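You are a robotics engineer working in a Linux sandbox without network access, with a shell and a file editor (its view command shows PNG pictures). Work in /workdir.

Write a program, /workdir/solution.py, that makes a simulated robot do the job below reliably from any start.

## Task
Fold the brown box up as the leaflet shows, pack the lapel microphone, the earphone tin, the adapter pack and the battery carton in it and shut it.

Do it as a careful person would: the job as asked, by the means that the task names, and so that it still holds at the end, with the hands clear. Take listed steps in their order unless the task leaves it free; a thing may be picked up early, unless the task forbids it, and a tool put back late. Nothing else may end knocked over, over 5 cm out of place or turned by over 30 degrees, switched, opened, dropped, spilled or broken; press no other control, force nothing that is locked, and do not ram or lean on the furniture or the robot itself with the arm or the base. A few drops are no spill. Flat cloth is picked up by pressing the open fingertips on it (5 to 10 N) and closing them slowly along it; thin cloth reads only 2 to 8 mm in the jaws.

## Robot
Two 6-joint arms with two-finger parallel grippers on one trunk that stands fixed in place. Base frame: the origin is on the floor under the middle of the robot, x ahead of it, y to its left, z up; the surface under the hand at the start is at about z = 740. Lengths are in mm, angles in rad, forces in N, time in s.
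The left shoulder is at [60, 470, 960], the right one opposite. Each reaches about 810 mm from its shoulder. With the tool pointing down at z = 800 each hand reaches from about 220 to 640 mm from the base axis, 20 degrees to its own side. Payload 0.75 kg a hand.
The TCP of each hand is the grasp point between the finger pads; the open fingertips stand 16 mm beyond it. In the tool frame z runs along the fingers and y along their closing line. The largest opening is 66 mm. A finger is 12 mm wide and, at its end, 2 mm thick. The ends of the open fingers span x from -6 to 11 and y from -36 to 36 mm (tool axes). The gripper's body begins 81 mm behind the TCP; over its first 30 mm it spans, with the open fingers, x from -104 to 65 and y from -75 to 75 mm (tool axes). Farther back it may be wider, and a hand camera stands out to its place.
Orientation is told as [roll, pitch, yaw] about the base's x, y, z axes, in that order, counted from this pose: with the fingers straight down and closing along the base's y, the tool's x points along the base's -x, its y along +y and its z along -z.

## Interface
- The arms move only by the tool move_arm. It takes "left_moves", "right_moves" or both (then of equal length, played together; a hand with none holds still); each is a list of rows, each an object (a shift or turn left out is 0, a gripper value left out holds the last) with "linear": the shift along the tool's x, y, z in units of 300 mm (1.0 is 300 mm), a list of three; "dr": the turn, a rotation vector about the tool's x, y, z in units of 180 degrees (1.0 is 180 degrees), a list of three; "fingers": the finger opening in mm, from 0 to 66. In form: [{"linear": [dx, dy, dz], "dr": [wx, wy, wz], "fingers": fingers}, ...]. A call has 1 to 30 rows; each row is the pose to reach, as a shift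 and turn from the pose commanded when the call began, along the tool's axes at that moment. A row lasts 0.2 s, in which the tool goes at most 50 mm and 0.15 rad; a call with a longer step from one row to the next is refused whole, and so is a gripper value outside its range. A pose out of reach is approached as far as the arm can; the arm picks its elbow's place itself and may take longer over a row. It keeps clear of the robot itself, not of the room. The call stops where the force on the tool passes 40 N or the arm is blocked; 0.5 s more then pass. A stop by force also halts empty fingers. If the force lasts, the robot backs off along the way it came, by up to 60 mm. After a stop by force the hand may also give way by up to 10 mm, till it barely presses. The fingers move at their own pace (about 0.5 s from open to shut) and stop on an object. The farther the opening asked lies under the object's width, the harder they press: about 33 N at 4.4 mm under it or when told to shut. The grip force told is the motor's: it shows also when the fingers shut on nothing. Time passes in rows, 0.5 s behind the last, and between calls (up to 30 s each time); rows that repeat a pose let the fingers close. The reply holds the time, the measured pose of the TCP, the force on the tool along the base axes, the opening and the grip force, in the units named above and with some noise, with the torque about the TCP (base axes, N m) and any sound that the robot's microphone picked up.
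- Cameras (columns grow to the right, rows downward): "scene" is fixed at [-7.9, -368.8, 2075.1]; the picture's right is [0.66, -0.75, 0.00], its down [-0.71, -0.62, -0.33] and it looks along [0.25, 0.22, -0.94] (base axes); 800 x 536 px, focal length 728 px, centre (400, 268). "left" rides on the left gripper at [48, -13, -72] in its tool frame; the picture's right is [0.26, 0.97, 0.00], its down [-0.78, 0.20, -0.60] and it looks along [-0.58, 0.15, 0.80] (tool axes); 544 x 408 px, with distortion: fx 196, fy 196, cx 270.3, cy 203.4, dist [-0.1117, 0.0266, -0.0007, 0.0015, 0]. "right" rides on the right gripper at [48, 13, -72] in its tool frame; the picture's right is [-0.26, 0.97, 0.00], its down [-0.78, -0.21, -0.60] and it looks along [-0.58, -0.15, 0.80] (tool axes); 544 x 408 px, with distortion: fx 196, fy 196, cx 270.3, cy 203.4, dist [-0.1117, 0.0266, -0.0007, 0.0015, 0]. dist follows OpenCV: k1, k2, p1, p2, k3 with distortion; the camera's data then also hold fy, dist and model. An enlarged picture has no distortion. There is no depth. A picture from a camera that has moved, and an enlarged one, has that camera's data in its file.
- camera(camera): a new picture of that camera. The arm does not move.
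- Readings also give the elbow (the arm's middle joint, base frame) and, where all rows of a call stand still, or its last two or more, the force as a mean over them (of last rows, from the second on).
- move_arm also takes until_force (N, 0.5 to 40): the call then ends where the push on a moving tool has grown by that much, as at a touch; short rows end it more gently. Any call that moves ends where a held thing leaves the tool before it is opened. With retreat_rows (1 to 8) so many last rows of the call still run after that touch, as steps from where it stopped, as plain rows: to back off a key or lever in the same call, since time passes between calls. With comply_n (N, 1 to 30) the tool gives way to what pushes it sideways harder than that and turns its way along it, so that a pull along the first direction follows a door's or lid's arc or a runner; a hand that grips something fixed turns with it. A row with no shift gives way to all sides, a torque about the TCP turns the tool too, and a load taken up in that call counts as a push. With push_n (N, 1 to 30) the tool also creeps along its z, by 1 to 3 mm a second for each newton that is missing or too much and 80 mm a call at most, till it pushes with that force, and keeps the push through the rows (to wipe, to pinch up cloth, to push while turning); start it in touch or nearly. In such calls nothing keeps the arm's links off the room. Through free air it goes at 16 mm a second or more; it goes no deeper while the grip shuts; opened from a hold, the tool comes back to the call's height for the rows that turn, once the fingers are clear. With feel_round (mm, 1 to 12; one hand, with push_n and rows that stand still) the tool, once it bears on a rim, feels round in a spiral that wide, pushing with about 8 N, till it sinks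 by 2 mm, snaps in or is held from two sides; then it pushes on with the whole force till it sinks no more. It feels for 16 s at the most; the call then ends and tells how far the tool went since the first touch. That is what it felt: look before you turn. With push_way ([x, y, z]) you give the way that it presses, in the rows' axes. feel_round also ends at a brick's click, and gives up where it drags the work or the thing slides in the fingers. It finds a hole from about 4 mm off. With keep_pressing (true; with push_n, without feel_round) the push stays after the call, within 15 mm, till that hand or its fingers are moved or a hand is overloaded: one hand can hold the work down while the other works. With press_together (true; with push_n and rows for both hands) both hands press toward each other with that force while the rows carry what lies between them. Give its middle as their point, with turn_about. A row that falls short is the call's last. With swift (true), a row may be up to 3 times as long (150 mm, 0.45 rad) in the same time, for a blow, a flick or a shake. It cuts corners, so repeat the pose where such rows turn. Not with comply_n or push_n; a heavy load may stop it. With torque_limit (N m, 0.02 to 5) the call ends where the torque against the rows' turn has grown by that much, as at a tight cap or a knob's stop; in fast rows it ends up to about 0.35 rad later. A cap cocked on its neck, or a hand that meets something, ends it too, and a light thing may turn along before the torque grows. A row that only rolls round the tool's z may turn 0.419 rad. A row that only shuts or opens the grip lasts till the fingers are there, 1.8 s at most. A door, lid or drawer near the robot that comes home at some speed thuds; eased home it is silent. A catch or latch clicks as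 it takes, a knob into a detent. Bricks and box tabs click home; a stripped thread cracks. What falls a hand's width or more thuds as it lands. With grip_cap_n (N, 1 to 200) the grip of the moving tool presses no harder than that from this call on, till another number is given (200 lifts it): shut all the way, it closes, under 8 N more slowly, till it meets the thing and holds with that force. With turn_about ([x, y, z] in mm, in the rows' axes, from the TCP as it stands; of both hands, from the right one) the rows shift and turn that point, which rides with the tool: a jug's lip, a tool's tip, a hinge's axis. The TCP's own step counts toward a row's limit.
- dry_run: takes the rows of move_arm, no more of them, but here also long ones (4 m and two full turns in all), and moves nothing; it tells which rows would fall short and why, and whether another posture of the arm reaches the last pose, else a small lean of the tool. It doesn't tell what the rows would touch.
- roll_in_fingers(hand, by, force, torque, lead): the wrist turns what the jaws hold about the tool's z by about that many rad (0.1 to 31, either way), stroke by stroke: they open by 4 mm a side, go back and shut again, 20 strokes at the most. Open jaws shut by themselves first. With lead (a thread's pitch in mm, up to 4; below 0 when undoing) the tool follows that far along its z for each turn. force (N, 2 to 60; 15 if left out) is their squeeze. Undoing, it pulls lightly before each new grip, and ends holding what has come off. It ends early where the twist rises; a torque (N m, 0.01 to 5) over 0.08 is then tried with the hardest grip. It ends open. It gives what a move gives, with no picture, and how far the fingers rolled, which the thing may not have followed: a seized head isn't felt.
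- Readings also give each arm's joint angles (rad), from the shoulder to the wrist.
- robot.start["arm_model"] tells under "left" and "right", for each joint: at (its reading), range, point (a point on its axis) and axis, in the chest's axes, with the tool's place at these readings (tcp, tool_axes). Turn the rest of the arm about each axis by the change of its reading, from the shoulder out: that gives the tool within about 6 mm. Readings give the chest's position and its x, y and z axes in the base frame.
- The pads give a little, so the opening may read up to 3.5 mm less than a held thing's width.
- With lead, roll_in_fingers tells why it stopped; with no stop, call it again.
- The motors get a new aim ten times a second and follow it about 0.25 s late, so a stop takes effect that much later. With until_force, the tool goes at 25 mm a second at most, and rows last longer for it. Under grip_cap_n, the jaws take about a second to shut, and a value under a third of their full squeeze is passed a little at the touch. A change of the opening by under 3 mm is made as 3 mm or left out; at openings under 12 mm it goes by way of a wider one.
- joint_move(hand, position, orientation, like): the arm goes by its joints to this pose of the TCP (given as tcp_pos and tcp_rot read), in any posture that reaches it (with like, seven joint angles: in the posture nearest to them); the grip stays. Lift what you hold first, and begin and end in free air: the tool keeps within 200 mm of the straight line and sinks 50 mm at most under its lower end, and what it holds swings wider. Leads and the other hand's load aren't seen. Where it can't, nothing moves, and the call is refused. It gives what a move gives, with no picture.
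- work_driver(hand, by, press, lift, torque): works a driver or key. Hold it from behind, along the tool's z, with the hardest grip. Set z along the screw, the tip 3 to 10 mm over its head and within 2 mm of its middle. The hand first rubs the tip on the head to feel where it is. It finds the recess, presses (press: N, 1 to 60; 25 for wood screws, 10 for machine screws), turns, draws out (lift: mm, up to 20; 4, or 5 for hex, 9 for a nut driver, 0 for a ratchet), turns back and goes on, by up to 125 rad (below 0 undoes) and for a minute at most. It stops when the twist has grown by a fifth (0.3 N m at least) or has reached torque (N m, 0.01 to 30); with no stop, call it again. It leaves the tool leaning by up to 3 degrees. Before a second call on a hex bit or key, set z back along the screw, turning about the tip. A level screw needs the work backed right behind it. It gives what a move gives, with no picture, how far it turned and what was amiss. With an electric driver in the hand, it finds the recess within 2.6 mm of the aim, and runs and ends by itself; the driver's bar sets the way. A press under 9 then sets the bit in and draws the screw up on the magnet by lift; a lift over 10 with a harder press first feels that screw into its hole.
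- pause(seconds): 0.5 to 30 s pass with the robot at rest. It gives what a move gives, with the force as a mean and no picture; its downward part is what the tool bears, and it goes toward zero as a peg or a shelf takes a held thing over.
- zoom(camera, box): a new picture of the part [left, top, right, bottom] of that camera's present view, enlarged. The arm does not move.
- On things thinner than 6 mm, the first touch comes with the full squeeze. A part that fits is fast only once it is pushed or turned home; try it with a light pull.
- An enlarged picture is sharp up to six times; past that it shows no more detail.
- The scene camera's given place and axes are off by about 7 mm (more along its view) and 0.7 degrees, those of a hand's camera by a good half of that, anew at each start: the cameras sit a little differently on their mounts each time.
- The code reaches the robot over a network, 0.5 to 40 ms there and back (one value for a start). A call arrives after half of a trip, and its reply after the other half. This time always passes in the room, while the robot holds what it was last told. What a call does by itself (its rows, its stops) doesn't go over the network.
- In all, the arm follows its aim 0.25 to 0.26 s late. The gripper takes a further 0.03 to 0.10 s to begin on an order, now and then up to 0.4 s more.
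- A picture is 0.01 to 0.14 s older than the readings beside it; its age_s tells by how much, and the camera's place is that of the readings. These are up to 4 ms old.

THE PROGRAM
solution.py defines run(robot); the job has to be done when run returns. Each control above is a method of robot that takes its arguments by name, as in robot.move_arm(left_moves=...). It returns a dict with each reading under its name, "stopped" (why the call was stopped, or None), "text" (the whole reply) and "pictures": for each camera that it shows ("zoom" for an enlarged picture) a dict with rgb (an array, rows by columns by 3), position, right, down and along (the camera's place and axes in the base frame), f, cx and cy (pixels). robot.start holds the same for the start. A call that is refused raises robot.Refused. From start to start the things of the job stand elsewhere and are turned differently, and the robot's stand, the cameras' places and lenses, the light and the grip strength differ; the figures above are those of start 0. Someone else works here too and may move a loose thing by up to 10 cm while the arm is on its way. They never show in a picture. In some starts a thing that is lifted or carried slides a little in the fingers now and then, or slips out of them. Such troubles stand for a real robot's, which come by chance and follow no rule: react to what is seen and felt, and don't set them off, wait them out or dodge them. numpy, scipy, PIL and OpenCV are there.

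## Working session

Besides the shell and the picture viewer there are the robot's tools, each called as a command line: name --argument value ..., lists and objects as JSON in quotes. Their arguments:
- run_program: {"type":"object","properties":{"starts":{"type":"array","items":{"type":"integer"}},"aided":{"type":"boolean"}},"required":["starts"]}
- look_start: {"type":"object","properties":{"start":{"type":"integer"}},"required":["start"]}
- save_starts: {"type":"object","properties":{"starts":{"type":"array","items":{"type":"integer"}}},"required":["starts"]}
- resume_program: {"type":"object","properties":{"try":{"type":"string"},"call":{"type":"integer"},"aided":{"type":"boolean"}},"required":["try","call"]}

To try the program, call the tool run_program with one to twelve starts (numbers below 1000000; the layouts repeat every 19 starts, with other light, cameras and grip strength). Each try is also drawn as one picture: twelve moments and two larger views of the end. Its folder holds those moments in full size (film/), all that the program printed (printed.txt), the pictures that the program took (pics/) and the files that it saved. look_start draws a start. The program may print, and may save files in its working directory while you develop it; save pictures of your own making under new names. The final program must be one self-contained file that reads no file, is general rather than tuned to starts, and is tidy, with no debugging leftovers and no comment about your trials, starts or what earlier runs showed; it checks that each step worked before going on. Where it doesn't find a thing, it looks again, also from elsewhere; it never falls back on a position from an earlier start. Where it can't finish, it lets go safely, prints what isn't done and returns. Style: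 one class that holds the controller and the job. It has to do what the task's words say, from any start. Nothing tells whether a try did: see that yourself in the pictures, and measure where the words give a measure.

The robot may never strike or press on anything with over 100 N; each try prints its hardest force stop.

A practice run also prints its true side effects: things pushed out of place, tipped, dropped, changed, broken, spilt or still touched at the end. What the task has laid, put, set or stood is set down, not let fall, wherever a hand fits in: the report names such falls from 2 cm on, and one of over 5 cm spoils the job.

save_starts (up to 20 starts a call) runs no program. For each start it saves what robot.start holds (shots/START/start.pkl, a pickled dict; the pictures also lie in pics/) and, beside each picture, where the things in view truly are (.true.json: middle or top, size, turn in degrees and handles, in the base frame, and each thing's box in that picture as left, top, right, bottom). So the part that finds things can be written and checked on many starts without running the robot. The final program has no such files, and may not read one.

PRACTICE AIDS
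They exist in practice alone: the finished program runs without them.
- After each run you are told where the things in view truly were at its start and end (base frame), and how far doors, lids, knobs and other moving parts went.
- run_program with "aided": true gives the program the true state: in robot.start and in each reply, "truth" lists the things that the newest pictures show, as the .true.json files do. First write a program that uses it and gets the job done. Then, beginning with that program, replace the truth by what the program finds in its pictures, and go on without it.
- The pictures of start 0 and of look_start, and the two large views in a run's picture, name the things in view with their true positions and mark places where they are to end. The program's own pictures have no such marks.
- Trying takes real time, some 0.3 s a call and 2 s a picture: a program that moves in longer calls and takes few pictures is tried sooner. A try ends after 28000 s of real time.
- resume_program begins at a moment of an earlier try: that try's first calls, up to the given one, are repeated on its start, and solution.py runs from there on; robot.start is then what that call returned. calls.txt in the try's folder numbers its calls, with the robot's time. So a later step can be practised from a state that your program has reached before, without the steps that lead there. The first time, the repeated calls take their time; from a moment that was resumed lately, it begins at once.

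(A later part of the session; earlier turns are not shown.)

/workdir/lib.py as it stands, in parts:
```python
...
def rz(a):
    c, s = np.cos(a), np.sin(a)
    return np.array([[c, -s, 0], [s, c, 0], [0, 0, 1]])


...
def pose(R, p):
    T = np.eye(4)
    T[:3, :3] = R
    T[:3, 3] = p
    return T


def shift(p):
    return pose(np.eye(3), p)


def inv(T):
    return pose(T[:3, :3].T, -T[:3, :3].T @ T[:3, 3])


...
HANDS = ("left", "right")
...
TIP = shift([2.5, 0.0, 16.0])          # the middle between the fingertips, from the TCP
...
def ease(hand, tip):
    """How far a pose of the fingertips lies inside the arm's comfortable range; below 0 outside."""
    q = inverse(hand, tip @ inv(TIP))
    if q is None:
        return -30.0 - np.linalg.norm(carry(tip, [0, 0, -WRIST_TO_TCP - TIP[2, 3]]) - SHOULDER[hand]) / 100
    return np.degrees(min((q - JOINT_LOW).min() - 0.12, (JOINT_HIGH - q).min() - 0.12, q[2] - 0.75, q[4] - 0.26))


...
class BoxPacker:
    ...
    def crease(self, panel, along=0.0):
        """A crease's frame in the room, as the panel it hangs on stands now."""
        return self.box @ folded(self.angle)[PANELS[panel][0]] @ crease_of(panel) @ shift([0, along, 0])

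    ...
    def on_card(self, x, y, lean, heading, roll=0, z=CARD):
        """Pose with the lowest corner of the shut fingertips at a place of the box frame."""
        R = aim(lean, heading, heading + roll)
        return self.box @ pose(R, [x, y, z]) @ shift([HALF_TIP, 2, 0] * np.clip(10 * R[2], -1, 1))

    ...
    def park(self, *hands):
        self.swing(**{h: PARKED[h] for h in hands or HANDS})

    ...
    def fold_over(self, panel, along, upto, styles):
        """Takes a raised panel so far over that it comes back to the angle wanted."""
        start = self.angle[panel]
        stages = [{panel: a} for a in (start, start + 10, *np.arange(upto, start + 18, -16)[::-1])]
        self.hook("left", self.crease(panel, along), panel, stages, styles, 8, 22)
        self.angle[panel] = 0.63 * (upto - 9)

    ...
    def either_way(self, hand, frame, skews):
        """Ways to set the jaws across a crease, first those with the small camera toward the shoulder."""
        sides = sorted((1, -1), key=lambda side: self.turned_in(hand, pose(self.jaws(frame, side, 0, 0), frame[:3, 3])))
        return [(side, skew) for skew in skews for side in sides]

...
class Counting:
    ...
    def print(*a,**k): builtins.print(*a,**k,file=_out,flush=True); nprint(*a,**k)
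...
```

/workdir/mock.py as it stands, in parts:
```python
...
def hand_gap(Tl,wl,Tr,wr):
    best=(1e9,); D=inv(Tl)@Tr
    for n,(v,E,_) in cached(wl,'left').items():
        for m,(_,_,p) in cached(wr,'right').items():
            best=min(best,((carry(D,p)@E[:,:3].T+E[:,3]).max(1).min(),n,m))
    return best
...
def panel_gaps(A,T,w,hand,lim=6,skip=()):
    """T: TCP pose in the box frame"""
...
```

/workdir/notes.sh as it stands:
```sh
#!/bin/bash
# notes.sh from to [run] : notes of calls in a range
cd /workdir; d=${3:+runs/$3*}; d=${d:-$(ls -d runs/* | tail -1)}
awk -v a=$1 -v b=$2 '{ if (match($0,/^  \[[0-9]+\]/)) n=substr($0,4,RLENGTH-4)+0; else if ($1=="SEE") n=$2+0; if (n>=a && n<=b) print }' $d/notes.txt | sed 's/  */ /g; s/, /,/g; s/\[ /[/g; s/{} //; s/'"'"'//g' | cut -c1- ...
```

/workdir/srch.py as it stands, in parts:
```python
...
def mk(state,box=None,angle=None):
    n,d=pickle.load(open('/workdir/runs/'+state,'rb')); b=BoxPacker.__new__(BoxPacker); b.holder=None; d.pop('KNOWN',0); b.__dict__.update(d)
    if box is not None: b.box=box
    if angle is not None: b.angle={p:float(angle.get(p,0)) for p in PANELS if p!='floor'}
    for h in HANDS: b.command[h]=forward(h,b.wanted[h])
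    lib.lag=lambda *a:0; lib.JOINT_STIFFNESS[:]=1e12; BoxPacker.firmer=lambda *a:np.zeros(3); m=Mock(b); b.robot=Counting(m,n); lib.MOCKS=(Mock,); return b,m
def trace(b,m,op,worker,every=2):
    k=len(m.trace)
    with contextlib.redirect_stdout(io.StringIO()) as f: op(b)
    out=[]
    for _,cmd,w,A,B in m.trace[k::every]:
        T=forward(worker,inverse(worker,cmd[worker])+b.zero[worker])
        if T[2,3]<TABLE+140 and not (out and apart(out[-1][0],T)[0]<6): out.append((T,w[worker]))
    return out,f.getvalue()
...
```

View /workdir/tmp/a.png

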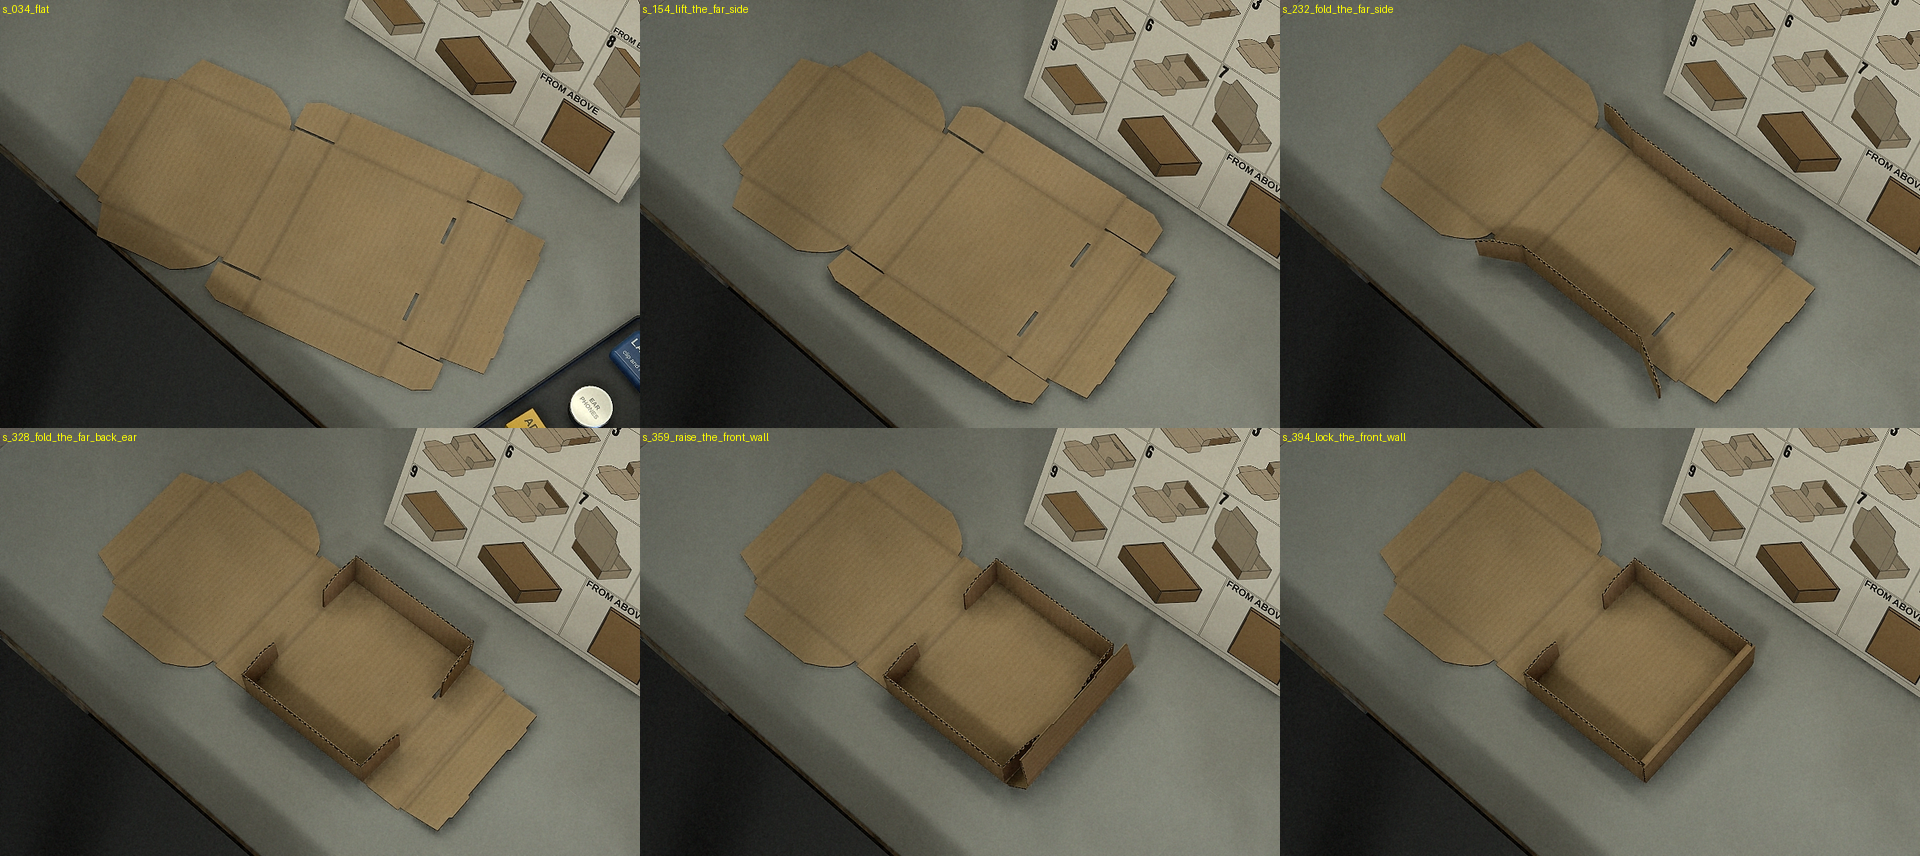

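View /workdir/tmp/b.png

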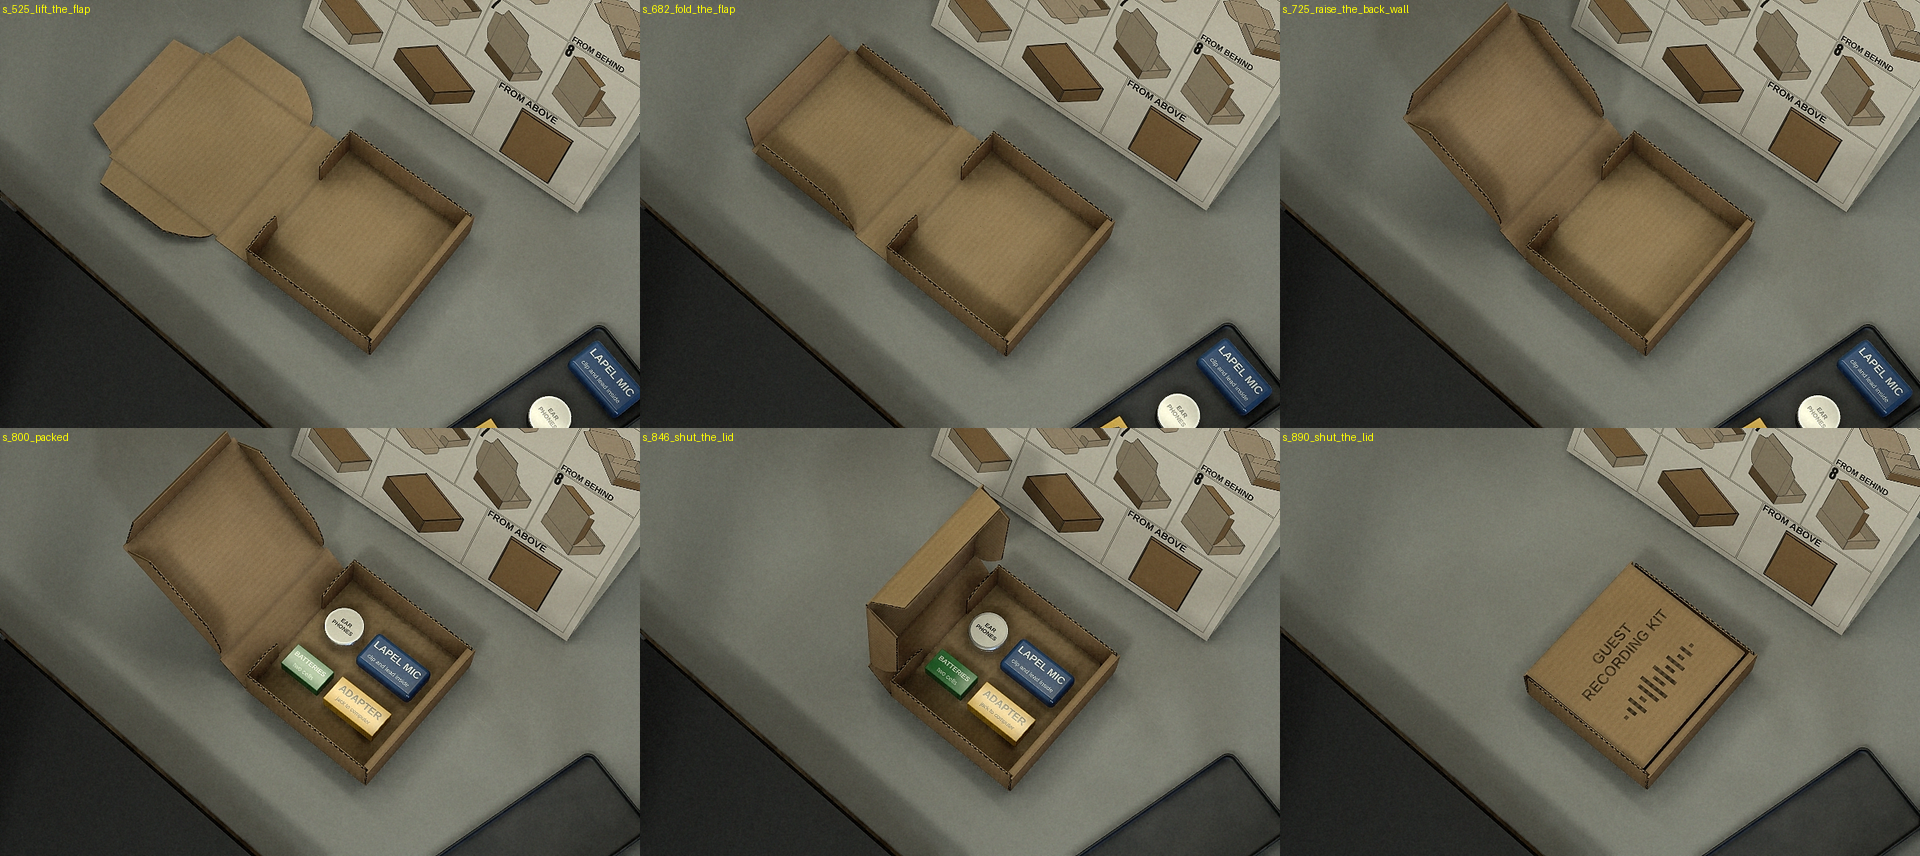

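```bash
cd /workdir; ./notes.sh 328 358 047_start12; echo; ./notes.sh 372 402 047_start12; echo; ./notes.sh 329 394 047_start0
```

```text
 [336] r beside [58,0,43] [108,0,0] e [-1 1 0] w65 g0 box [1 -1] -0.0
 [337] r f0 [-1. -1. 1.] [54,5,43] [103,3,0] e [8 4 1] w66 g0 box [1 -1] -0.0
 [338] r f1 [1. 5. -3.] [45,-1,44] [95,-1,1] e [1 -1 -3] w66 g0 {front wall: 3.4,inner wall: 5.7} box [1 -1] -0.0
 [339] r f2 [0. 4. -1.] [39,-2,58] [89,-3,15] e [0 -2 -3] w66 g0 {front wall: 8.9,wall top: 5.1,inner wall: 8.7} box [1 -1] -0.0
 [340] r f3 [0. 4. 1.] [28,-2,80] [77,-3,36] e [1 -2 -2] w66 g0 {front wall: 18.5,wall top: 9.2,inner wall: 12.3} box [1 -1] -0.0
 [341] r f4 [2. 5. 1.] [4,2,100] [54,1,57] e [1 2 1] w66 g1 {front wall: 40.9,inner wall: 11.2} box [1 -1] -0.0
 [342] r f5 [2. 6. -0.] [-24,2,111] [26,1,68] e [2 2 4] w66 g0 {near front ear: 87.4,front wall: 65.4,wall top: 6.6,inner wall: 9.5,far front ear: 87.5} box [1 -1] -0.0
 [343] r f6 [4. 10. -4.] [-52,-2,108] [-3,-3,65] e [1 -2 1] w66 g1 {near front ear: 90.1,front wall: 90.5,wall top: 5.2,inner wall: 7.6,far front ear: 90.1} box [1 -1] -0.2
 [344] r f0 [6. 12. -6.] [-53,6,105] [-3,5,62] e [6 6 -1] w66 g0 {wall top: 8.0} box [1 -1] -0.2
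 [345] r f1 [5. 15. -6.] [-54,11,102] [-4,9,59] e [9 10 -1] w66 g0 {near front ear: 106.9,wall top: 11.0,far front ear: 106.8} box [1 -1] -0.2
 [346] r f2 [4. 18. -7.] [-53,15,99] [-3,14,56] e [10 14 0] w66 g0 {near front ear: 113.0,front wall: 91.4,wall top: 9.8,inner wall: 6.6,far front ear: 113.0} box [0 2] -0.5
 [347] r f3 [2. 21. -7.] [-52,15,100] [-3,14,56] e [7 13 6] w66 g1 {near front ear: 114.1,far side: 87.8,far front ear: 114.1} box [-1 6] -0.5
 [348] r insist [1. 22. -10.] [-52,15,100] [-3,14,56] e [6 12 6] w66 g0 box [-1 8] -0.8
 [349] r insist [-1. 21. -11.] [-52,14,100] [-3,14,56] e [2 10 6] w66 g1 {near front ear: 112.6,wall top: 7.8,far front ear: 112.6} box [-2 11] -1.1
 [350] r insist [-4. 20. -12.] [-52,14,100] [-3,14,56] e [2 10 6] w66 g0 box [-3 11] -1.3
 [351] r held [-52,13,100] [-3,14,56] e [1 9 6] w66 g0 box [-3 12] -1.6
 [352] r back [18,22,119] [67,27,76] e [2 0 0] w66 g0 {near front ear: 86.5,front wall: 51.4,wall top: 1.4,far front ear: 86.2} box [-10 9] -6.3
SEE 358 raise_the_front_wall [442. 108.] -3.7 {front wall: 49.7,wall top: 1.2,inner wall: 5.5,near side: 87.8,near front ear: 86.3,near back ear: 86.1,far side: 88.0,far front ear: 86.1,far back ear: 86.2}
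STEP slide the box 358
 easiest left 12 10.0
 easiest right 30 1.4

 [380] r beside [37,0,104] [87,0,61] e [1 0 -1] w66 g0 {front wall: 40.9,wall top: -1.2,inner wall: 3.4} box [1 0] -0.1
 [381] r f0 [-0. 0. 1.] [22,-1,107] [72,-2,64] e [-1 -1 2] w66 g0 {front wall: 41.9} box [1 0] -0.1
 [382] r f1 [1. 1. -1.] [16,0,109] [66,-1,66] e [1 0 -1] w66 g0 {front wall: 45.1} box [1 0] -0.1
 [383] r f2 [1. 2. -1.] [3,1,117] [53,1,74] e [1 1 1] w66 g0 {front wall: 53.6,wall top: -0.2} box [1 0] -0.1
 [384] r f3 [1. 2. -1.] [-14,1,122] [36,0,79] e [3 1 -1] w66 g0 {near side: 87.6,front wall: 64.3,inner wall: 4.6} box [1 0] 0.0
 [385] r f4 [2. 5. -2.] [-44,1,120] [6,0,78] e [1 1 0] w66 g0 {near front ear: 89.0,front wall: 83.9,wall top: 2.0,inner wall: 5.5,far front ear: 89.0} box [1 -1] 0.0
 [386] r f5 [3. 6. -3.] [-67,6,108] [-17,5,65] e [6 6 0] w66 g0 {near front ear: 98.2,front wall: 90.9,wall top: 35.3,inner wall: 15.2,far front ear: 98.1} box [1 -1] 0.0
 [387] r f6 [3. 10. -4.] [-96,2,98] [-47,2,54] e [-3 3 7] w66 g0 {near front ear: 95.6,wall top: 74.3,inner wall: 13.8,far front ear: 95.6} box [1 -1] 0.0
 [388] r f0 [2. 8. -6.] [-65,-9,110] [-16,-8,66] e [-7 -8 4] w66 g0 {near front ear: 87.7,front wall: 71.6,wall top: 69.2,inner wall: 11.5,far front ear: 87.8} box [1 -1] -0.1
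 [389] r f1 [3. 6. -7.] [-66,-6,103] [-17,-6,60] e [-4 -5 1] w66 g0 {front wall: 72.7,wall top: 76.6,inner wall: 12.6} box [1 -1] -0.1
 [390] r f2 [4. 5. -7.] [-68,-5,97] [-18,-6,55] e [-3 -5 -1] w66 g0 {wall top: 87.2} box [1 -1] -0.1
 [391] r f3 [5. 4. -6.] [-71,-4,95] [-21,-5,52] e [-4 -4 1] w66 g0 {near side: 88.9,near front ear: 90.7,front wall: 75.6,far side: 88.9,wall top: 90.5,far front ear: 89.7} box [1 -1] -0.1
 [392] r insist [5. 3. -7.] [-71,-4,94] [-21,-4,51] e [-4 -3 0] w65 g0 {wall top: 91.4} box [1 -1] -0.1
 [393] r insist [5. 0. -6.] [-69,0,94] [-20,-1,51] e [-2 0 0] w65 g0 {near side: 90.0,near front ear: 89.7,far side: 90.0,wall top: 93.2,far front ear: 88.8} box [1 -1] -0.1
 [394] r insist [3. -3. -4.] [-69,1,94] [-19,1,51] e [-1 1 0] w65 g0 {near front ear: 88.7} box [1 -1] -0.1
 [395] r held [-68,1,93] [-19,1,51] e [-1 2 0] w65 g0 {front wall: 74.6} box [1 -1] -0.1
 [396] r back [3,0,120] [53,-1,77] e [1 0 1] w66 g0 {near front ear: 87.4,front wall: 52.4,wall top: 54.4,inner wall: 5.8,far front ear: 87.4} box [1 -1] -0.1
SEE 402 raise_the_front_wall [433. 91.] -1.0 {front wall: 52.4,wall top: 54.4,inner wall: 5.8,near side: 90.0,near front ear: 87.4,near back ear: 86.1,far side: 90.1,far front ear: 87.4,far back ear: 86.2}
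STEP lock the front wall 402
 easiest left (35,np.int64(-82)) 14.8
 easiest right (-1,10) 2.3

 [337] r beside [61,1,44] [110,0,0] e [1 0 -1] w66 g0 box [0 -1] -0.1
 [338] r f0 [-0. 0. 1.] [48,2,45] [98,1,2] e [3 1 0] w66 g0 box [0 -1] -0.1
 [339] r f1 [1. 3. -1.] [44,1,51] [94,0,8] e [1 0 -2] w66 g0 {front wall: 3.0,wall top: 5.3,inner wall: 8.2} box [0 -1] -0.1
 [340] r f2 [1. 3. -0.] [39,1,65] [89,0,22] e [2 0 -1] w66 g0 {front wall: 8.1,wall top: 8.8,inner wall: 11.5} box [0 -1] -0.1
 [341] r f3 [1. 4. -0.] [27,2,84] [77,1,41] e [4 1 -1] w66 g0 {front wall: 16.8,wall top: 13.4,inner wall: 15.6} box [0 -1] -0.1
 [342] r f4 [2. 7. -1.] [3,4,103] [52,3,60] e [2 4 3] w66 g0 {front wall: 40.1,wall top: 12.2,inner wall: 14.5} box [0 -1] -0.1
 [343] r f5 [2. 8. -3.] [-26,3,110] [24,2,66] e [2 3 3] w66 g0 {near front ear: 87.3,front wall: 64.8,wall top: 10.2,inner wall: 12.0} box [0 -1] -0.1
 [344] r f6 [2. 10. -5.] [-54,-1,106] [-4,-2,63] e [0 -2 -1] w66 g0 {near front ear: 90.2,front wall: 90.6,inner wall: 10.0,far front ear: 90.8} box [0 -1] -0.1
 [345] r f0 [3. 11. -5.] [-56,0,106] [-6,-1,63] e [2 0 0] w66 g0 {near side: 87.7,near front ear: 110.0,wall top: 14.8,inner wall: 12.0,far front ear: 99.2} box [0 -1] -0.1
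 [346] r f1 [4. 13. -6.] [-60,0,104] [-11,-1,61] e [2 0 1] w66 g0 {near front ear: 116.8,front wall: 91.6,wall top: 33.4,inner wall: 14.4,far front ear: 102.0} box [0 -1] -0.1
 [347] r f2 [6. 17. -8.] [-66,3,102] [-17,1,58] e [-1 2 3] w66 g0 {wall top: 54.9,far front ear: 101.1} box [0 -1] -0.1
 [348] r f3 [6. 16. -9.] [-69,3,101] [-19,2,57] e [-2 3 7] w66 g0 {near front ear: 115.7,wall top: 58.8,inner wall: 17.1} box [0 -1] -0.3
 [349] r insist [5. 16. -11.] [-69,3,100] [-20,2,56] e [-2 3 6] w66 g0 {wall top: 61.5} box [0 -1] -0.3
 [350] r insist [4. 14. -13.] [-69,3,99] [-20,2,55] e [-2 3 5] w66 g0 {near front ear: 113.3,wall top: 64.2,inner wall: 18.2} box [0 -1] -0.3
 [351] r insist [3. 12. -14.] [-69,3,98] [-20,2,55] e [-3 2 4] w66 g0 {near front ear: 111.1,wall top: 66.9,far side: 84.9,far front ear: 102.1} box [0 -1] -0.3
 [352] r held [-70,2,95] [-21,2,52] e [-3 2 1] w65 g0 {near front ear: 101.2,wall top: 78.4,far side: 88.2,inner wall: 16.5} box [0 -1] -0.3
 [353] r back [4,2,119] [54,2,75] e [3 1 0] w66 g0 {near front ear: 85.9,front wall: 51.9,wall top: 43.2,inner wall: 8.3,far front ear: 85.7} box [0 -2] -0.4
SEE 359 raise_the_front_wall [439. 89.] 1.8 {front wall: 51.7,wall top: 43.2,inner wall: 8.3,near side: 88.1,near front ear: 85.9,near back ear: 86.9,far side: 87.7,far front ear: 85.7,far back ear: 88.8}
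STEP lock the front wall 359
 easiest left (35,np.int64(-82)) 13.0
 easiest right (-1,10) 5.7
 [365] r before [38,0,81] [76,-1,50] e [0 0 3] w50 g0 box [1 0] -0.0
 [366] r f0 [1. 2. -2.] [26,-1,79] [65,-1,48] e [0 -1 1] w50 g0 box [1 0] -0.0
 [367] r f1 [2. 3. -3.] [2,3,76] [41,2,44] e [2 3 0] w50 g0 {near front ear: 87.4,front wall: 67.7,wall top: 48.9,far side: 87.0,far front ear: 87.1} box [1 0] -0.0
 [368] r f2 [1. 3. -3.] [-18,3,69] [21,2,38] e [1 3 2] w50 g1 {near front ear: 88.6,front wall: 79.3,wall top: 58.3,inner wall: 10.0,far front ear: 88.4} box [1 0] -0.0
 [369] r f3 [1. 4. -5.] [-33,3,56] [5,3,30] e [-3 -2 1] w46 g1 {near front ear: 91.6,front wall: 90.6,wall top: 70.0,inner wall: 12.9,far front ear: 93.3} box [1 0] -0.0
 [370] r f4 [1. 3. -5.] [-35,5,43] [2,5,29] e [-3 0 3] w39 g0 {near side: 89.3,wall top: 90.6,far side: 89.4,inner wall: 17.0} box [1 0] -0.0
 slip 371
 [372] r f5 [1. 1. -5.] [-33,6,35] [1,5,28] e [-4 0 4] w34 g1 {near front ear: 90.2,wall top: 98.3,far side: 90.4,inner wall: 24.2,far front ear: 91.2} box [1 0] -0.0
 [373] r f6 [0. -0. -6.] [-23,6,27] [0,6,25] e [-1 1 3] w23 g3 {inner wall: 50.8} box [1 0] -0.0
 [374] r f7 [-0. -1. -7.] [-20,6,24] [0,6,24] e [-3 1 4] w20 g12 {wall top: 97.3,inner wall: 59.9,far front ear: 89.6} box [1 0] -0.0
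 [376] r f0 [0. -0. 1.] [-28,7,13] [0,7,13] e [-1 2 7] w28 g3 {inner wall: 56.5,far front ear: 91.0} box [1 0] -0.0
 [377] r f0 [1. 2. -4.] [-23,7,13] [0,7,12] e [-2 2 7] w23 g16 {front wall: 88.7,wall top: 96.3,inner wall: 63.0,far front ear: 89.5} box [1 0] -0.0
 [378] r f1 [2. 3. -8.] [-20,7,13] [0,7,12] e [-4 2 7] w20 g28 {wall top: 86.6,far side: 89.5,inner wall: 77.2} box [1 0] -0.0
 [379] r f2 [2. 2. -11.] [-18,7,13] [0,7,13] e [-6 2 7] w18 g24 {wall top: 82.4,inner wall: 83.5} box [1 0] -0.0
 [380] r shut [-15,7,13] [0,7,13] e [-4 2 7] w15 g27 {wall top: 74.5,inner wall: 96.3} box [1 0] -0.0
 [381] r up 4 [-12,7,13] [0,7,13] e [-3 2 3] w13 g21 {wall top: 71.2,inner wall: 102.4} box [1 0] -0.0
 [382] r up 8 [-8,6,13] [0,6,13] e [0 1 -1] w8 g31 {front wall: 89.9,inner wall: 108.5} box [0 -1] -0.0
 [383] r down 0 [-9,7,13] [-1,7,13] e [0 1 9] w8 g31 box [-1 -1] -0.2
 [384] r down 6 [-8,7,12] [0,7,13] e [0 1 9] w9 g32 {wall top: 79.2,inner wall: 101.2} box [0 -1] -0.0
SOUND 385 heard: click,click [heard]
 [385] r down 12 [-9,8,10] [3,7,13] e [2 2 8] w12 g33 {near side: 90.2,wall top: 80.7,inner wall: 99.8} box [0 -1] -0.2 heard: click,click
 [386] r held [-8,7,11] [3,7,13] e [1 2 8] w12 g33 box [1 0] -0.0
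 [387] r open [-22,10,4] [25,10,14] e [5 5 5] w47 g0 {inner wall: 98.3} box [1 0] -0.0
SEE 394 lock_the_front_wall [440. 89.] 1.7 {front wall: 89.5,wall top: 80.8,inner wall: 98.3,near side: 90.1,near front ear: 89.6,near back ear: 86.8,far side: 89.5,far front ear: 89.6,far back ear: 88.7}
STEP slide the box 394
 easiest left 12 10.0
 easiest right 24 1.6
```

```bash
cd /workdir; ./notes.sh 800 890 047_start0; cat srch.py; cat an12.py
```

```text
SEE 800 packed [438. -54.] 1.2 {front wall: 89.5,wall top: 81.1,inner wall: 98.0,back wall: 38.1,flap: 62.5,near side: 91.1,near front ear: 89.6,near back ear: 87.4,near wing: 89.4,far side: 89.1,far front ear: 89.6,far 
STEP shut the lid 800
 easiest right -1 18.7
 [807] r stop [-33,-97,35] [33,-97,35] e [0 0 0] w66 g0 box [0 0] -0.1
 [811] l over [-33,10,95] [33,10,95] e [0 2 -4] w66 g0 {lid: 63.6,back wall: 90.5} box [0 0] 0.3
 [818] r on lid [-1,-85,126] [0,-33,122] e [0 -1 0] w52 g0 {near back ear: 90.0,far back ear: 90.0} box [0 0] 0.3
 [825] l stop [-28,99,38] [38,99,38] e [4 1 2] w66 g0 {lid: 61.6} box [0 0] 0.3
 [826] r f0 [1. 1. 1.] [0,-82,123] [1,-33,125] e [1 0 3] w49 g0 {lid: 59.7} box [0 -1] 0.3
 [827] r f1 [1. 1. -1.] [1,-79,117] [1,-34,123] e [1 -1 1] w46 g1 {flap: 73.5} box [0 -1] 0.3
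 [828] r f2 [1. 2. -2.] [1,-74,112] [1,-36,122] e [1 -2 0] w40 g1 {flap: 86.9,lid: 61.7} box [0 -1] 0.3
 [829] r f3 [2. 4. -3.] [1,-70,109] [1,-35,122] e [1 -2 0] w37 g1 {flap: 97.6,lid: 62.8,back wall: 89.4} box [0 -1] 0.3
 [830] r f4 [2. 5. -4.] [1,-66,104] [1,-35,119] e [1 -2 0] w35 g1 {flap: 106.3,lid: 65.2,back wall: 88.1} box [0 -1] 0.3
 [831] r insist [3. 6. -4.] [1,-66,105] [1,-35,120] e [1 -2 0] w34 g0 box [0 -1] 0.3
 [832] r insist [3. 6. -4.] [1,-66,105] [1,-35,120] e [1 -2 0] w34 g1 box [0 -1] 0.3
 [833] r insist [3. 6. -4.] [0,-66,105] [1,-35,120] e [1 -1 1] w34 g1 box [0 -1] 0.3
 [834] r f0 [3. 6. -4.] [1,-67,95] [1,-37,113] e [1 0 2] w35 g1 {flap: 108.7,lid: 68.8} box [0 -1] 0.3
 [835] r f1 [2. 6. -5.] [0,-71,81] [1,-42,100] e [1 0 -1] w34 g1 {flap: 107.5,lid: 73.7} box [0 -1] 0.3
 [836] r f2 [1. 5. -4.] [0,-75,73] [0,-47,90] e [0 -1 -2] w34 g2 {flap: 102.5,lid: 77.1} box [0 -1] 0.3
 [837] r f3 [1. 5. -2.] [1,-77,66] [1,-48,82] e [0 0 1] w34 g2 {flap: 98.3,lid: 80.7} box [0 -1] -0.1
 [838] r open [-2,0,139] [-1,-67,139] e [-2 44 54] w66 g3 {flap: 78.2,lid: 46.4,back wall: 90.6} box [0 -3] -0.1
STOP 839 stopped in row 3 (right hand): the force on the tool passed its limit at 48 N (the readings are from after the stop); the commanded pose is now the measured one (left,[37,43,88,62,36,-96],[-1.3,0.1,-1.7],[6.0,98
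 [839] r pressed [-2,-63,139] [-2,3,140] e [0 0 0] w66 g2 {flap: 80.3,lid: 49.8,back wall: 86.7} box [0 -3] -0.1
SEE 846 shut_the_lid [436. -63.] 1.2 {front wall: 89.5,wall top: 81.2,inner wall: 97.8,back wall: 50.3,lid: 43.3,flap: 63.5,near side: 91.1,near front ear: 89.6,near back ear: 88.0,near wing: 89.4,far side: 89.1,far fron
STEP shut the lid 846
 easiest right -1 22.4
 [853] r stop [-33,-98,36] [33,-98,36] e [0 0 0] w66 g0 {flap: 63.5,lid: 43.3,near back ear: 88.0,back wall: 50.3,far back ear: 88.9} box [0 0] -0.1
 [856] l over [-35,5,102] [31,5,103] e [-1 -2 3] w66 g0 {far wing: 92.4,lid: 68.9,back wall: 84.2} box [0 1] -0.1
 [861] r on lid [0,-85,126] [0,-33,122] e [0 0 1] w52 g0 {near back ear: 89.4} box [0 1] -0.1
 [868] l stop [-32,102,35] [34,102,36] e [2 3 0] w66 g0 {lid: 65.9,back wall: 86.4} box [0 -1] -0.1
 [869] r f0 [-0. -0. 1.] [1,-80,123] [1,-31,124] e [1 1 2] w50 g0 {lid: 62.9,back wall: 87.5} box [0 -2] -0.1
 [870] r f1 [-0. -0. -0.] [2,-80,116] [2,-34,121] e [2 -3 0] w47 g0 {flap: 65.7,lid: 64.6} box [0 -2] -0.1
 [871] r f2 [-1. 0. -0.] [2,-75,112] [2,-34,121] e [2 -3 0] w42 g1 {flap: 79.6} box [0 -2] -0.1
 [872] r f3 [-1. 1. -0.] [2,-69,110] [2,-33,122] e [2 -2 0] w38 g1 {flap: 90.4,lid: 66.6,back wall: 86.0} box [0 -2] -0.1
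 [873] r f4 [-1. 2. -1.] [2,-64,105] [2,-35,118] e [2 -2 0] w32 g1 {flap: 101.7,lid: 69.3,back wall: 84.2} box [0 -2] -0.1
 [874] r insist [-2. 2. -1.] [2,-65,105] [2,-33,120] e [2 -1 0] w35 g1 {flap: 99.9} box [0 -2] -0.1
 [875] r insist [-3. 3. -1.] [2,-66,105] [2,-34,120] e [1 -2 1] w35 g1 {flap: 99.0} box [0 -2] -0.1
 [876] r insist [-2. 4. -2.] [1,-65,106] [1,-33,120] e [1 -1 1] w35 g1 box [0 -2] -0.1
 [877] r f0 [-2. 5. -3.] [1,-66,95] [1,-35,112] e [-1 1 2] w35 g1 {flap: 105.8,lid: 72.1} box [-1 -1] -0.1
 [878] r f1 [-1. 5. -4.] [1,-71,80] [1,-41,98] e [-2 0 -3] w35 g1 {flap: 104.1,lid: 76.7,back wall: 85.6} box [-2 -1] -0.1
 [879] r f2 [-2. 4. -2.] [1,-74,73] [1,-43,90] e [-2 1 -1] w35 g1 {flap: 100.7,lid: 78.8} box [-2 -1] -0.1
 [880] r f3 [-1. 4. -1.] [1,-75,66] [1,-46,82] e [-1 2 0] w33 g4 {lid: 81.7} box [-2 -1] -0.1
 [881] r open [2,-41,81] [3,-106,92] e [0 3 1] w66 g1 {flap: 91.1} box [-2 -4] -0.1
 [883] r insist [-0. -1. -1.] [3,-113,61] [3,-48,49] e [0 -1 -1] w66 g0 {flap: 86.0,lid: 93.8,back wall: 87.7} box [-2 -4] -0.1
 [883] r pressed [3,-113,61] [3,-48,49] e [0 -1 -1] w66 g0 box [-2 -4] -0.1
SEE 890 shut_the_lid [433. -68.] 1.2 {front wall: 89.5,wall top: 81.3,inner wall: 97.8,back wall: 87.5,lid: 94.1,flap: 85.6,near side: 91.1,near front ear: 89.6,near back ear: 89.5,near wing: 89.3,far side: 89.4,far fron
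"""search holder places for an op: srch(state, op, hand, candidates)"""
from mock import *
import io, contextlib
def mk(state,box=None,angle=None):
    n,d=pickle.load(open('/workdir/runs/'+state,'rb')); b=BoxPacker.__new__(BoxPacker); b.holder=None; d.pop('KNOWN',0); b.__dict__.update(d)
    if box is not None: b.box=box
    if angle is not None: b.angle={p:float(angle.get(p,0)) for p in PANELS if p!='floor'}
    for h in HANDS: b.command[h]=forward(h,b.wanted[h])
    lib.lag=lambda *a:0; lib.JOINT_STIFFNESS[:]=1e12; BoxPacker.firmer=lambda *a:np.zeros(3); m=Mock(b); b.robot=Counting(m,n); lib.MOCKS=(Mock,); return b,m
def trace(b,m,op,worker,every=2):
    k=len(m.trace)
    with contextlib.redirect_stdout(io.StringIO()) as f: op(b)
    out=[]
    for _,cmd,w,A,B in m.trace[k::every]:
        T=forward(worker,inverse(worker,cmd[worker])+b.zero[worker])
        if T[2,3]<TABLE+140 and not (out and apart(out[-1][0],T)[0]<6): out.append((T,w[worker]))
    return out,f.getvalue()
def score(b,holder,place,tr,angles):
    T=b.on_card(*place); e=min(ease(holder,T),ease(holder,shift([0,0,110])@T)); T=T@inv(TIP)
    if e<-3: return -99,e,0
    g=min((hand_gap(T,0,W,w) if holder=='left' else hand_gap(W,w,T,0))[0] for W,w in tr)
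    p=min([min(list(panel_gaps(A,inv(b.box)@shift([0,0,9])@T,0,holder,lim=30).items()) and [v for k,v in panel_gaps(A,inv(b.box)@T,0,holder,lim=30).items() if not(k.split('/')[0] in('floor','front wall') and k[-2:] in('+1','-1'))] or [30]) for A in angles])
    return round(g),round(e),round(p)
from srch import *
import sys
A={'near side':90,'far side':90,'front wall':90,'wall top':80,'inner wall':99,'near front ear':90,'far front ear':90,'near back ear':87,'far back ear':87}
def fold(b,hand,panel,along,styles,upto=152):
    start=20; b.angle[panel]=start
    stages = [{panel: a} for a in (start, start + 10, *np.arange(upto, start + 18, -16)[::-1])]
    b.hook(hand, b.crease(panel, along), panel, stages, styles, 8, 22); b.angle[panel]=0
for panel,hand,ys in (('far wing','left',(205,245,282)),('near wing','left',(282,)),('near wing','right',(200,))):
  s=ENDS[panel.split()[0]]; holder=[h for h in HANDS if h!=hand][0]
  for y in ys:
    b,m=mk('037_start14/state_296.pkl',pose(rz(0),[430,-60,740]),A); b.park(); c=b.crease(panel,(y-227)*s)
    styles=[(side,tilt,skew) for tilt in (-24,-18,-12) for side,skew in b.either_way(hand,c,[k*s*MIRROR[hand] for k in (10,20,30,40)])]
    try: tr,txt=trace(b,m,lambda b:fold(b,hand,panel,(y-227)*s,styles),hand,3)
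    except GiveUp as e: print(panel,hand,y,e); continue
    tr=tr[::2]; res=[]
    for x in (0,-40*s,-75*s):
     for yy in ((160,185,210) if holder=='right' else (220,260,300)):
      for lean,head in (((38,82),(44,75),(46,65)) if holder=='right' else ((10,-60),(25,-90),(25,-120))):
       for roll in (0,180,90,-90):
        if ease(holder,b.on_card(x,yy,lean,head,roll))<-2: continue
        g,e,p=score(b,holder,(x,yy,lean,head,roll),tr,[A])
        T=inv(b.box)@b.on_card(x,yy,lean,head,roll)@inv(TIP); p=min([v for k,v in panel_gaps(A,T,0,holder,lim=30).items() if k.split('/')[0] not in('lid','back wall','near wing','far wing','flap') or k[-1]!='1'] or [30])
        if g>5 and p>4: res.append((abs(yy-y),-min(g,20),(x,yy,lean,head,roll),g,e,p))
    print(panel,hand,y,txt.strip(),[r[2:] for r in sorted(res)[:7]])
```

```bash
cd /workdir/runs/047_start0; sed -n '835,841p' calls.txt | cut -c1-400; grep -n "" printed.txt | tail -20 | cut -c1-400; cd ../047_start12; cd ../..; ./notes.sh 855 872 047_start12
```

```text
835 1497.1 s move_arm
836 1498.6 s move_arm
837 1499.5 s move_arm
838 1503.3 s move_arm
839 1504.2 s move_arm
840 1509.7 s pause
841 1510.5 s move_arm
 [855] r f4 [2. 5. -4.] [1,-67,106] [1,-36,120] e [1 -2 1] w34 g2 {flap: 95.5,lid: 69.3,back wall: 84.2} box [0 0] 0.4
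 [856] r insist [3. 6. -5.] [2,-67,106] [2,-36,121] e [2 -1 1] w34 g1 box [0 0] 0.4
 [857] r insist [2. 6. -5.] [2,-67,106] [2,-36,121] e [2 -2 1] w34 g0 box [0 0] 0.4
 [858] r insist [2. 6. -5.] [2,-67,105] [2,-36,119] e [2 -2 0] w34 g1 box [0 0] 0.4
 [859] r f0 [1. 6. -5.] [1,-70,95] [1,-41,111] e [1 -1 1] w34 g1 {flap: 97.3,lid: 72.4} box [0 1] 0.4
 [860] r f1 [1. 6. -5.] [1,-71,86] [1,-42,104] e [0 2 3] w34 g1 {flap: 102.6,lid: 74.2,back wall: 85.2} box [-1 1] 0.1
 [861] r f2 [1. 5. -6.] [1,-73,78] [1,-44,96] e [0 3 4] w34 g1 {flap: 115.6,lid: 76.9} box [-1 1] 0.1
 [862] r f3 [1. 4. -7.] [2,-72,77] [2,-42,94] e [1 7 12] w34 g3 {flap: 116.7} box [-1 1] 0.1
 [863] r open [0,-97,99] [0,-32,90] e [-1 9 9] w66 g0 {flap: 117.8} box [-2 -8] 0.4
STOP 864 stopped in row 7 (right hand): the force on the tool passed its limit at 47 N (the readings are from after the stop); the commanded pose is now the measured one (left,[37,45,84,56,38,-98],[-1.6,1.1,0.6],[2.0,97.
 [864] r pressed [0,-32,88] [1,-97,96] e [0 0 0] w66 g0 {flap: 118.8,lid: 78.5} box [0 -6] 1.1
SEE 871 shut_the_lid [442. -61.] -0.6 {front wall: 89.5,wall top: 80.7,inner wall: 98.4,back wall: 48.7,lid: 45.2,flap: 70.4,near side: 90.8,near front ear: 89.6,near back ear: 87.6,near wing: 89.6,far side: 89.9,far fro
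STEP shut the lid 871
 easiest right -1 24.1
```

```bash
cd /workdir; grep "STOP 839" runs/047_start0/out.txt; grep "STOP 864" runs/047_start12/out.txt;  sed -n '878,885p' runs/047_start0/calls.txt; ls runs/047_start0/film runs/047_start0/pics | head -40; cat runs/047_start0/printed.txt | head
```

```text
STOP 839 stopped in row 3 (right hand): the force on the tool passed its limit at 48 N (the readings are from after the stop); the commanded pose is now the measured one ('left', [37, 43, 88, 62, 36, -96], [-1.3, 0.1, -1.7], [6.0, 98.0, 36.0]) ('right', [45, 38, 65, 0, 75, 50], [0.8, 1.9, 2.5], [-2.0, -33.0, 139.0])
STOP 864 stopped in row 7 (right hand): the force on the tool passed its limit at 47 N (the readings are from after the stop); the commanded pose is now the measured one ('left', [37, 45, 84, 56, 38, -98], [-1.6, 1.1, 0.6], [2.0, 97.0, 32.0]) ('right', [45, 43, 66, -9, 75, 45], [4.1, 4.6, 3.5], [2.0, -71.0, 92.0])
878 1563.6 s move_arm
879 1564.5 s move_arm
880 1566.0 s move_arm
881 1569.7 s move_arm
882 1571.6 s move_arm
883 1572.7 s move_arm
884 1578.2 s pause
885 1578.9 s move_arm
runs/047_start0/film:
00_0s.png
01_91s.png
02_161s.png
03_328s.png
04_520s.png
05_669s.png
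06_917s.png
07_1109s.png
08_1298s.png
09_1367s.png
10_1446s.png
11_1585s.png

runs/047_start0/pics:
000_left.json
000_left.png
000_right.json
000_right.png
000_scene.json
000_scene.png
002_scene.json
002_scene.png
003_zoom.json
003_zoom.png
005_left.json
005_left.png
008_left.json
008_left.png
012_left.json
012_left.png
014_left.json
014_left.png
017_left.json
017_left.png
019_left.json
019_left.png
025_right.json
025_right.png
027_right.json
```

```bash
cd /workdir; cat > an14.py <<'E'
from srch import *
import sys
A={'near side':90,'far side':90,'front wall':90,'wall top':80,'inner wall':99,'near front ear':90,'far front ear':90,'near back ear':87,'far back ear':87}
for bx,by,yaw in ((430,-55,0),(431,-42,3),(420,-65,-3)):
  for along in (-12,-35,-55):
    b,m=mk('047_start0/state_525.pkl',pose(rz(np.radians(yaw)),[bx,by,740]),{**A,'far wing':18}); b.zero={h:np.zeros(6) for h in HANDS}; b.park(); panel='far wing'
    ways=b.either_way('left',b.crease(panel,along),(-10,-20,-30,-40))
    try: tr,txt=trace(b,m,lambda b:b.fold_over(panel,along,160,[(side,tilt,skew) for tilt in (-24,-18,-12) for side,skew in ways]),'left',3)
    except GiveUp as e: print(e); continue
    tr=tr[::2]; res=[]
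    for x in (-40,-25,-10):
     for yy in (160,185):
      for lean,head in ((38,82),(42,82),(38,74),(42,74),(32,82)):
        roll=180
        e=min(ease('right',shift([0,0,z])@b.on_card(x,yy,lean,head,roll)) for z in (0,110))
        if e<-2: continue
        T=b.on_card(x,yy,lean,head,roll)@inv(TIP); g=min(hand_gap(W,w,T,0)[0] for W,w in tr)
        p=min([v for k,v in panel_gaps(A,inv(b.box)@T,0,'right',lim=30).items() if k.split('/')[0] not in('lid','back wall','near wing','far wing','flap') or k[-1]!='1'] or [30])
        if g>3 and p>4: res.append(((x,yy,lean,head),round(g),round(e),round(p)))
    print(bx,by,yaw,along,txt.strip(),res)
E
time python3 an14.py
```

```text
430 -55 0 -12 easiest left (1, -18, -30) 0.7 [((-40, 160, 38, 82), 50, 5, 7), ((-40, 160, 42, 82), 52, 6, 4), ((-40, 160, 32, 82), 48, 3, 9), ((-40, 185, 38, 82), 38, 0, 7), ((-40, 185, 42, 82), 40, 2, 6), ((-25, 160, 38, 82), 45, 3, 10), ((-25, 160, 42, 82), 46, 4, 6), ((-25, 160, 32, 82), 43, 1, 17), ((-25, 185, 42, 82), 30, 0, 7), ((-10, 160, 38, 82), 43, 1, 12), ((-10, 160, 42, 82), 45, 2, 6), ((-10, 160, 38, 74), 43, 3, 12), ((-10, 160, 42, 74), 44, 4, 9), ((-10, 160, 32, 82), 41, -2, 19), ((-10, 185, 42, 74), 28, -1, 5)]
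430 -55 0 -35 easiest left (1, -18, -40) 0.7 [((-40, 160, 38, 82), 40, 5, 7), ((-40, 160, 42, 82), 42, 6, 4), ((-40, 160, 32, 82), 37, 3, 9), ((-40, 185, 38, 82), 26, 0, 7), ((-40, 185, 42, 82), 32, 2, 6), ((-25, 160, 38, 82), 30, 3, 10), ((-25, 160, 42, 82), 32, 4, 6), ((-25, 160, 32, 82), 28, 1, 17), ((-25, 185, 42, 82), 21, 0, 7), ((-10, 160, 38, 82), 28, 1, 12), ((-10, 160, 42, 82), 30, 2, 6), ((-10, 160, 38, 74), 29, 3, 12), ((-10, 160, 42, 74), 30, 4, 9), ((-10, 160, 32, 82), 25, -2, 19), ((-10, 185, 42, 74), 13, -1, 5)]
430 -55 0 -55 easiest left (1, -12, -30) 1.0 [((-40, 160, 38, 82), 22, 5, 7), ((-40, 160, 42, 82), 29, 6, 4), ((-40, 160, 32, 82), 19, 3, 9), ((-40, 185, 38, 82), 20, 0, 7), ((-40, 185, 42, 82), 21, 2, 6), ((-25, 160, 38, 82), 20, 3, 10), ((-25, 160, 42, 82), 22, 4, 6), ((-25, 160, 32, 82), 10, 1, 17), ((-25, 185, 42, 82), 6, 0, 7), ((-10, 160, 38, 82), 12, 1, 12), ((-10, 160, 42, 82), 14, 2, 6), ((-10, 160, 38, 74), 14, 3, 12), ((-10, 160, 42, 74), 15, 4, 9), ((-10, 160, 32, 82), 8, -2, 19), ((-10, 185, 42, 74), 3, -1, 5)]
431 -42 3 -12 easiest left (1, -24, -30) 1.6 [((-40, 160, 38, 82), 50, 3, 7), ((-40, 160, 42, 82), 52, 4, 4), ((-40, 160, 32, 82), 48, 1, 9), ((-40, 185, 38, 82), 38, -2, 7), ((-40, 185, 42, 82), 40, 0, 6), ((-25, 160, 38, 82), 45, 1, 10), ((-25, 160, 42, 82), 46, 2, 6), ((-25, 160, 32, 82), 43, -2, 17), ((-10, 160, 38, 82), 43, -1, 12), ((-10, 160, 42, 82), 45, 0, 6), ((-10, 160, 38, 74), 43, 1, 12), ((-10, 160, 42, 74), 44, 2, 9)]
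431 -42 3 -35 easiest left (1, -24, -40) 1.9 [((-40, 160, 38, 82), 40, 3, 7), ((-40, 160, 42, 82), 42, 4, 4), ((-40, 160, 32, 82), 37, 1, 9), ((-40, 185, 38, 82), 26, -2, 7), ((-40, 185, 42, 82), 32, 0, 6), ((-25, 160, 38, 82), 30, 1, 10), ((-25, 160, 42, 82), 32, 2, 6), ((-25, 160, 32, 82), 28, -2, 17), ((-10, 160, 38, 82), 28, -1, 12), ((-10, 160, 42, 82), 30, 0, 6), ((-10, 160, 38, 74), 29, 1, 12), ((-10, 160, 42, 74), 30, 2, 9)]
431 -42 3 -55 easiest left (1, -24, -40) 0.1 [((-40, 160, 38, 82), 30, 3, 7), ((-40, 160, 42, 82), 35, 4, 4), ((-40, 160, 32, 82), 21, 1, 9), ((-40, 185, 38, 82), 20, -2, 7), ((-40, 185, 42, 82), 22, 0, 6), ((-25, 160, 38, 82), 21, 1, 10), ((-25, 160, 42, 82), 23, 2, 6), ((-25, 160, 32, 82), 18, -2, 17), ((-10, 160, 38, 82), 13, -1, 12), ((-10, 160, 42, 82), 15, 0, 6), ((-10, 160, 38, 74), 15, 1, 12), ((-10, 160, 42, 74), 17, 2, 9)]
420 -65 -3 -12 easiest left (1, -12, -30) 2.2 [((-40, 160, 38, 82), 50, 7, 7), ((-40, 160, 42, 82), 52, 7, 4), ((-40, 160, 32, 82), 48, 5, 9), ((-40, 185, 38, 82), 38, 3, 7), ((-40, 185, 42, 82), 40, 4, 6), ((-40, 185, 32, 82), 28, 0, 9), ((-25, 160, 38, 82), 45, 5, 10), ((-25, 160, 42, 82), 46, 6, 6), ((-25, 160, 32, 82), 43, 3, 17), ((-25, 185, 38, 82), 29, 1, 11), ((-25, 185, 42, 82), 30, 2, 7), ((-10, 160, 38, 82), 43, 4, 12), ((-10, 160, 42, 82), 45, 5, 6), ((-10, 160, 38, 74), 43, 5, 12), ((-10, 160, 42, 74), 44, 4, 9), ((-10, 160, 32, 82), 40, 1, 19), ((-10, 185, 38, 82), 25, -1, 15), ((-10, 185, 42, 82), 27, 0, 12), ((-10, 185, 38, 74), 26, 0, 8), ((-10, 185, 42, 74), 28, 2, 5)]
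420 -65 -3 -35 easiest left (-1, -12, -30) 0.2 [((-40, 160, 38, 82), 39, 7, 7), ((-40, 160, 42, 82), 41, 7, 4), ((-40, 160, 32, 82), 30, 5, 9), ((-40, 185, 38, 82), 21, 3, 7), ((-40, 185, 42, 82), 25, 4, 6), ((-40, 185, 32, 82), 19, 0, 9), ((-25, 160, 38, 82), 30, 5, 10), ((-25, 160, 42, 82), 31, 6, 6), ((-25, 160, 32, 82), 28, 3, 17), ((-25, 185, 38, 82), 16, 1, 11), ((-25, 185, 42, 82), 20, 2, 7), ((-10, 160, 38, 82), 27, 4, 12), ((-10, 160, 42, 82), 28, 5, 6), ((-10, 160, 38, 74), 28, 5, 12), ((-10, 160, 42, 74), 29, 4, 9), ((-10, 160, 32, 82), 24, 1, 19), ((-10, 185, 38, 82), 8, -1, 15), ((-10, 185, 42, 82), 10, 0, 12), ((-10, 185, 38, 74), 10, 0, 8), ((-10, 185, 42, 74), 12, 2, 5)]
420 -65 -3 -55 easiest left (-1, -12, -40) -0.1 [((-40, 160, 38, 82), 30, 7, 7), ((-40, 160, 42, 82), 35, 7, 4), ((-40, 160, 32, 82), 21, 5, 9), ((-40, 185, 38, 82), 20, 3, 7), ((-40, 185, 42, 82), 22, 4, 6), ((-40, 185, 32, 82), 17, 0, 9), ((-25, 160, 38, 82), 21, 5, 10), ((-25, 160, 42, 82), 23, 6, 6), ((-25, 160, 32, 82), 18, 3, 17), ((-25, 185, 38, 82), 9, 1, 11), ((-25, 185, 42, 82), 14, 2, 7), ((-10, 160, 38, 82), 13, 4, 12), ((-10, 160, 42, 82), 15, 5, 6), ((-10, 160, 38, 74), 15, 5, 12), ((-10, 160, 42, 74), 17, 4, 9), ((-10, 160, 32, 82), 9, 1, 19), ((-10, 185, 42, 74), 4, 2, 5)]
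real	0m4.433s
user	0m4.427s
sys	0m0.096s
```

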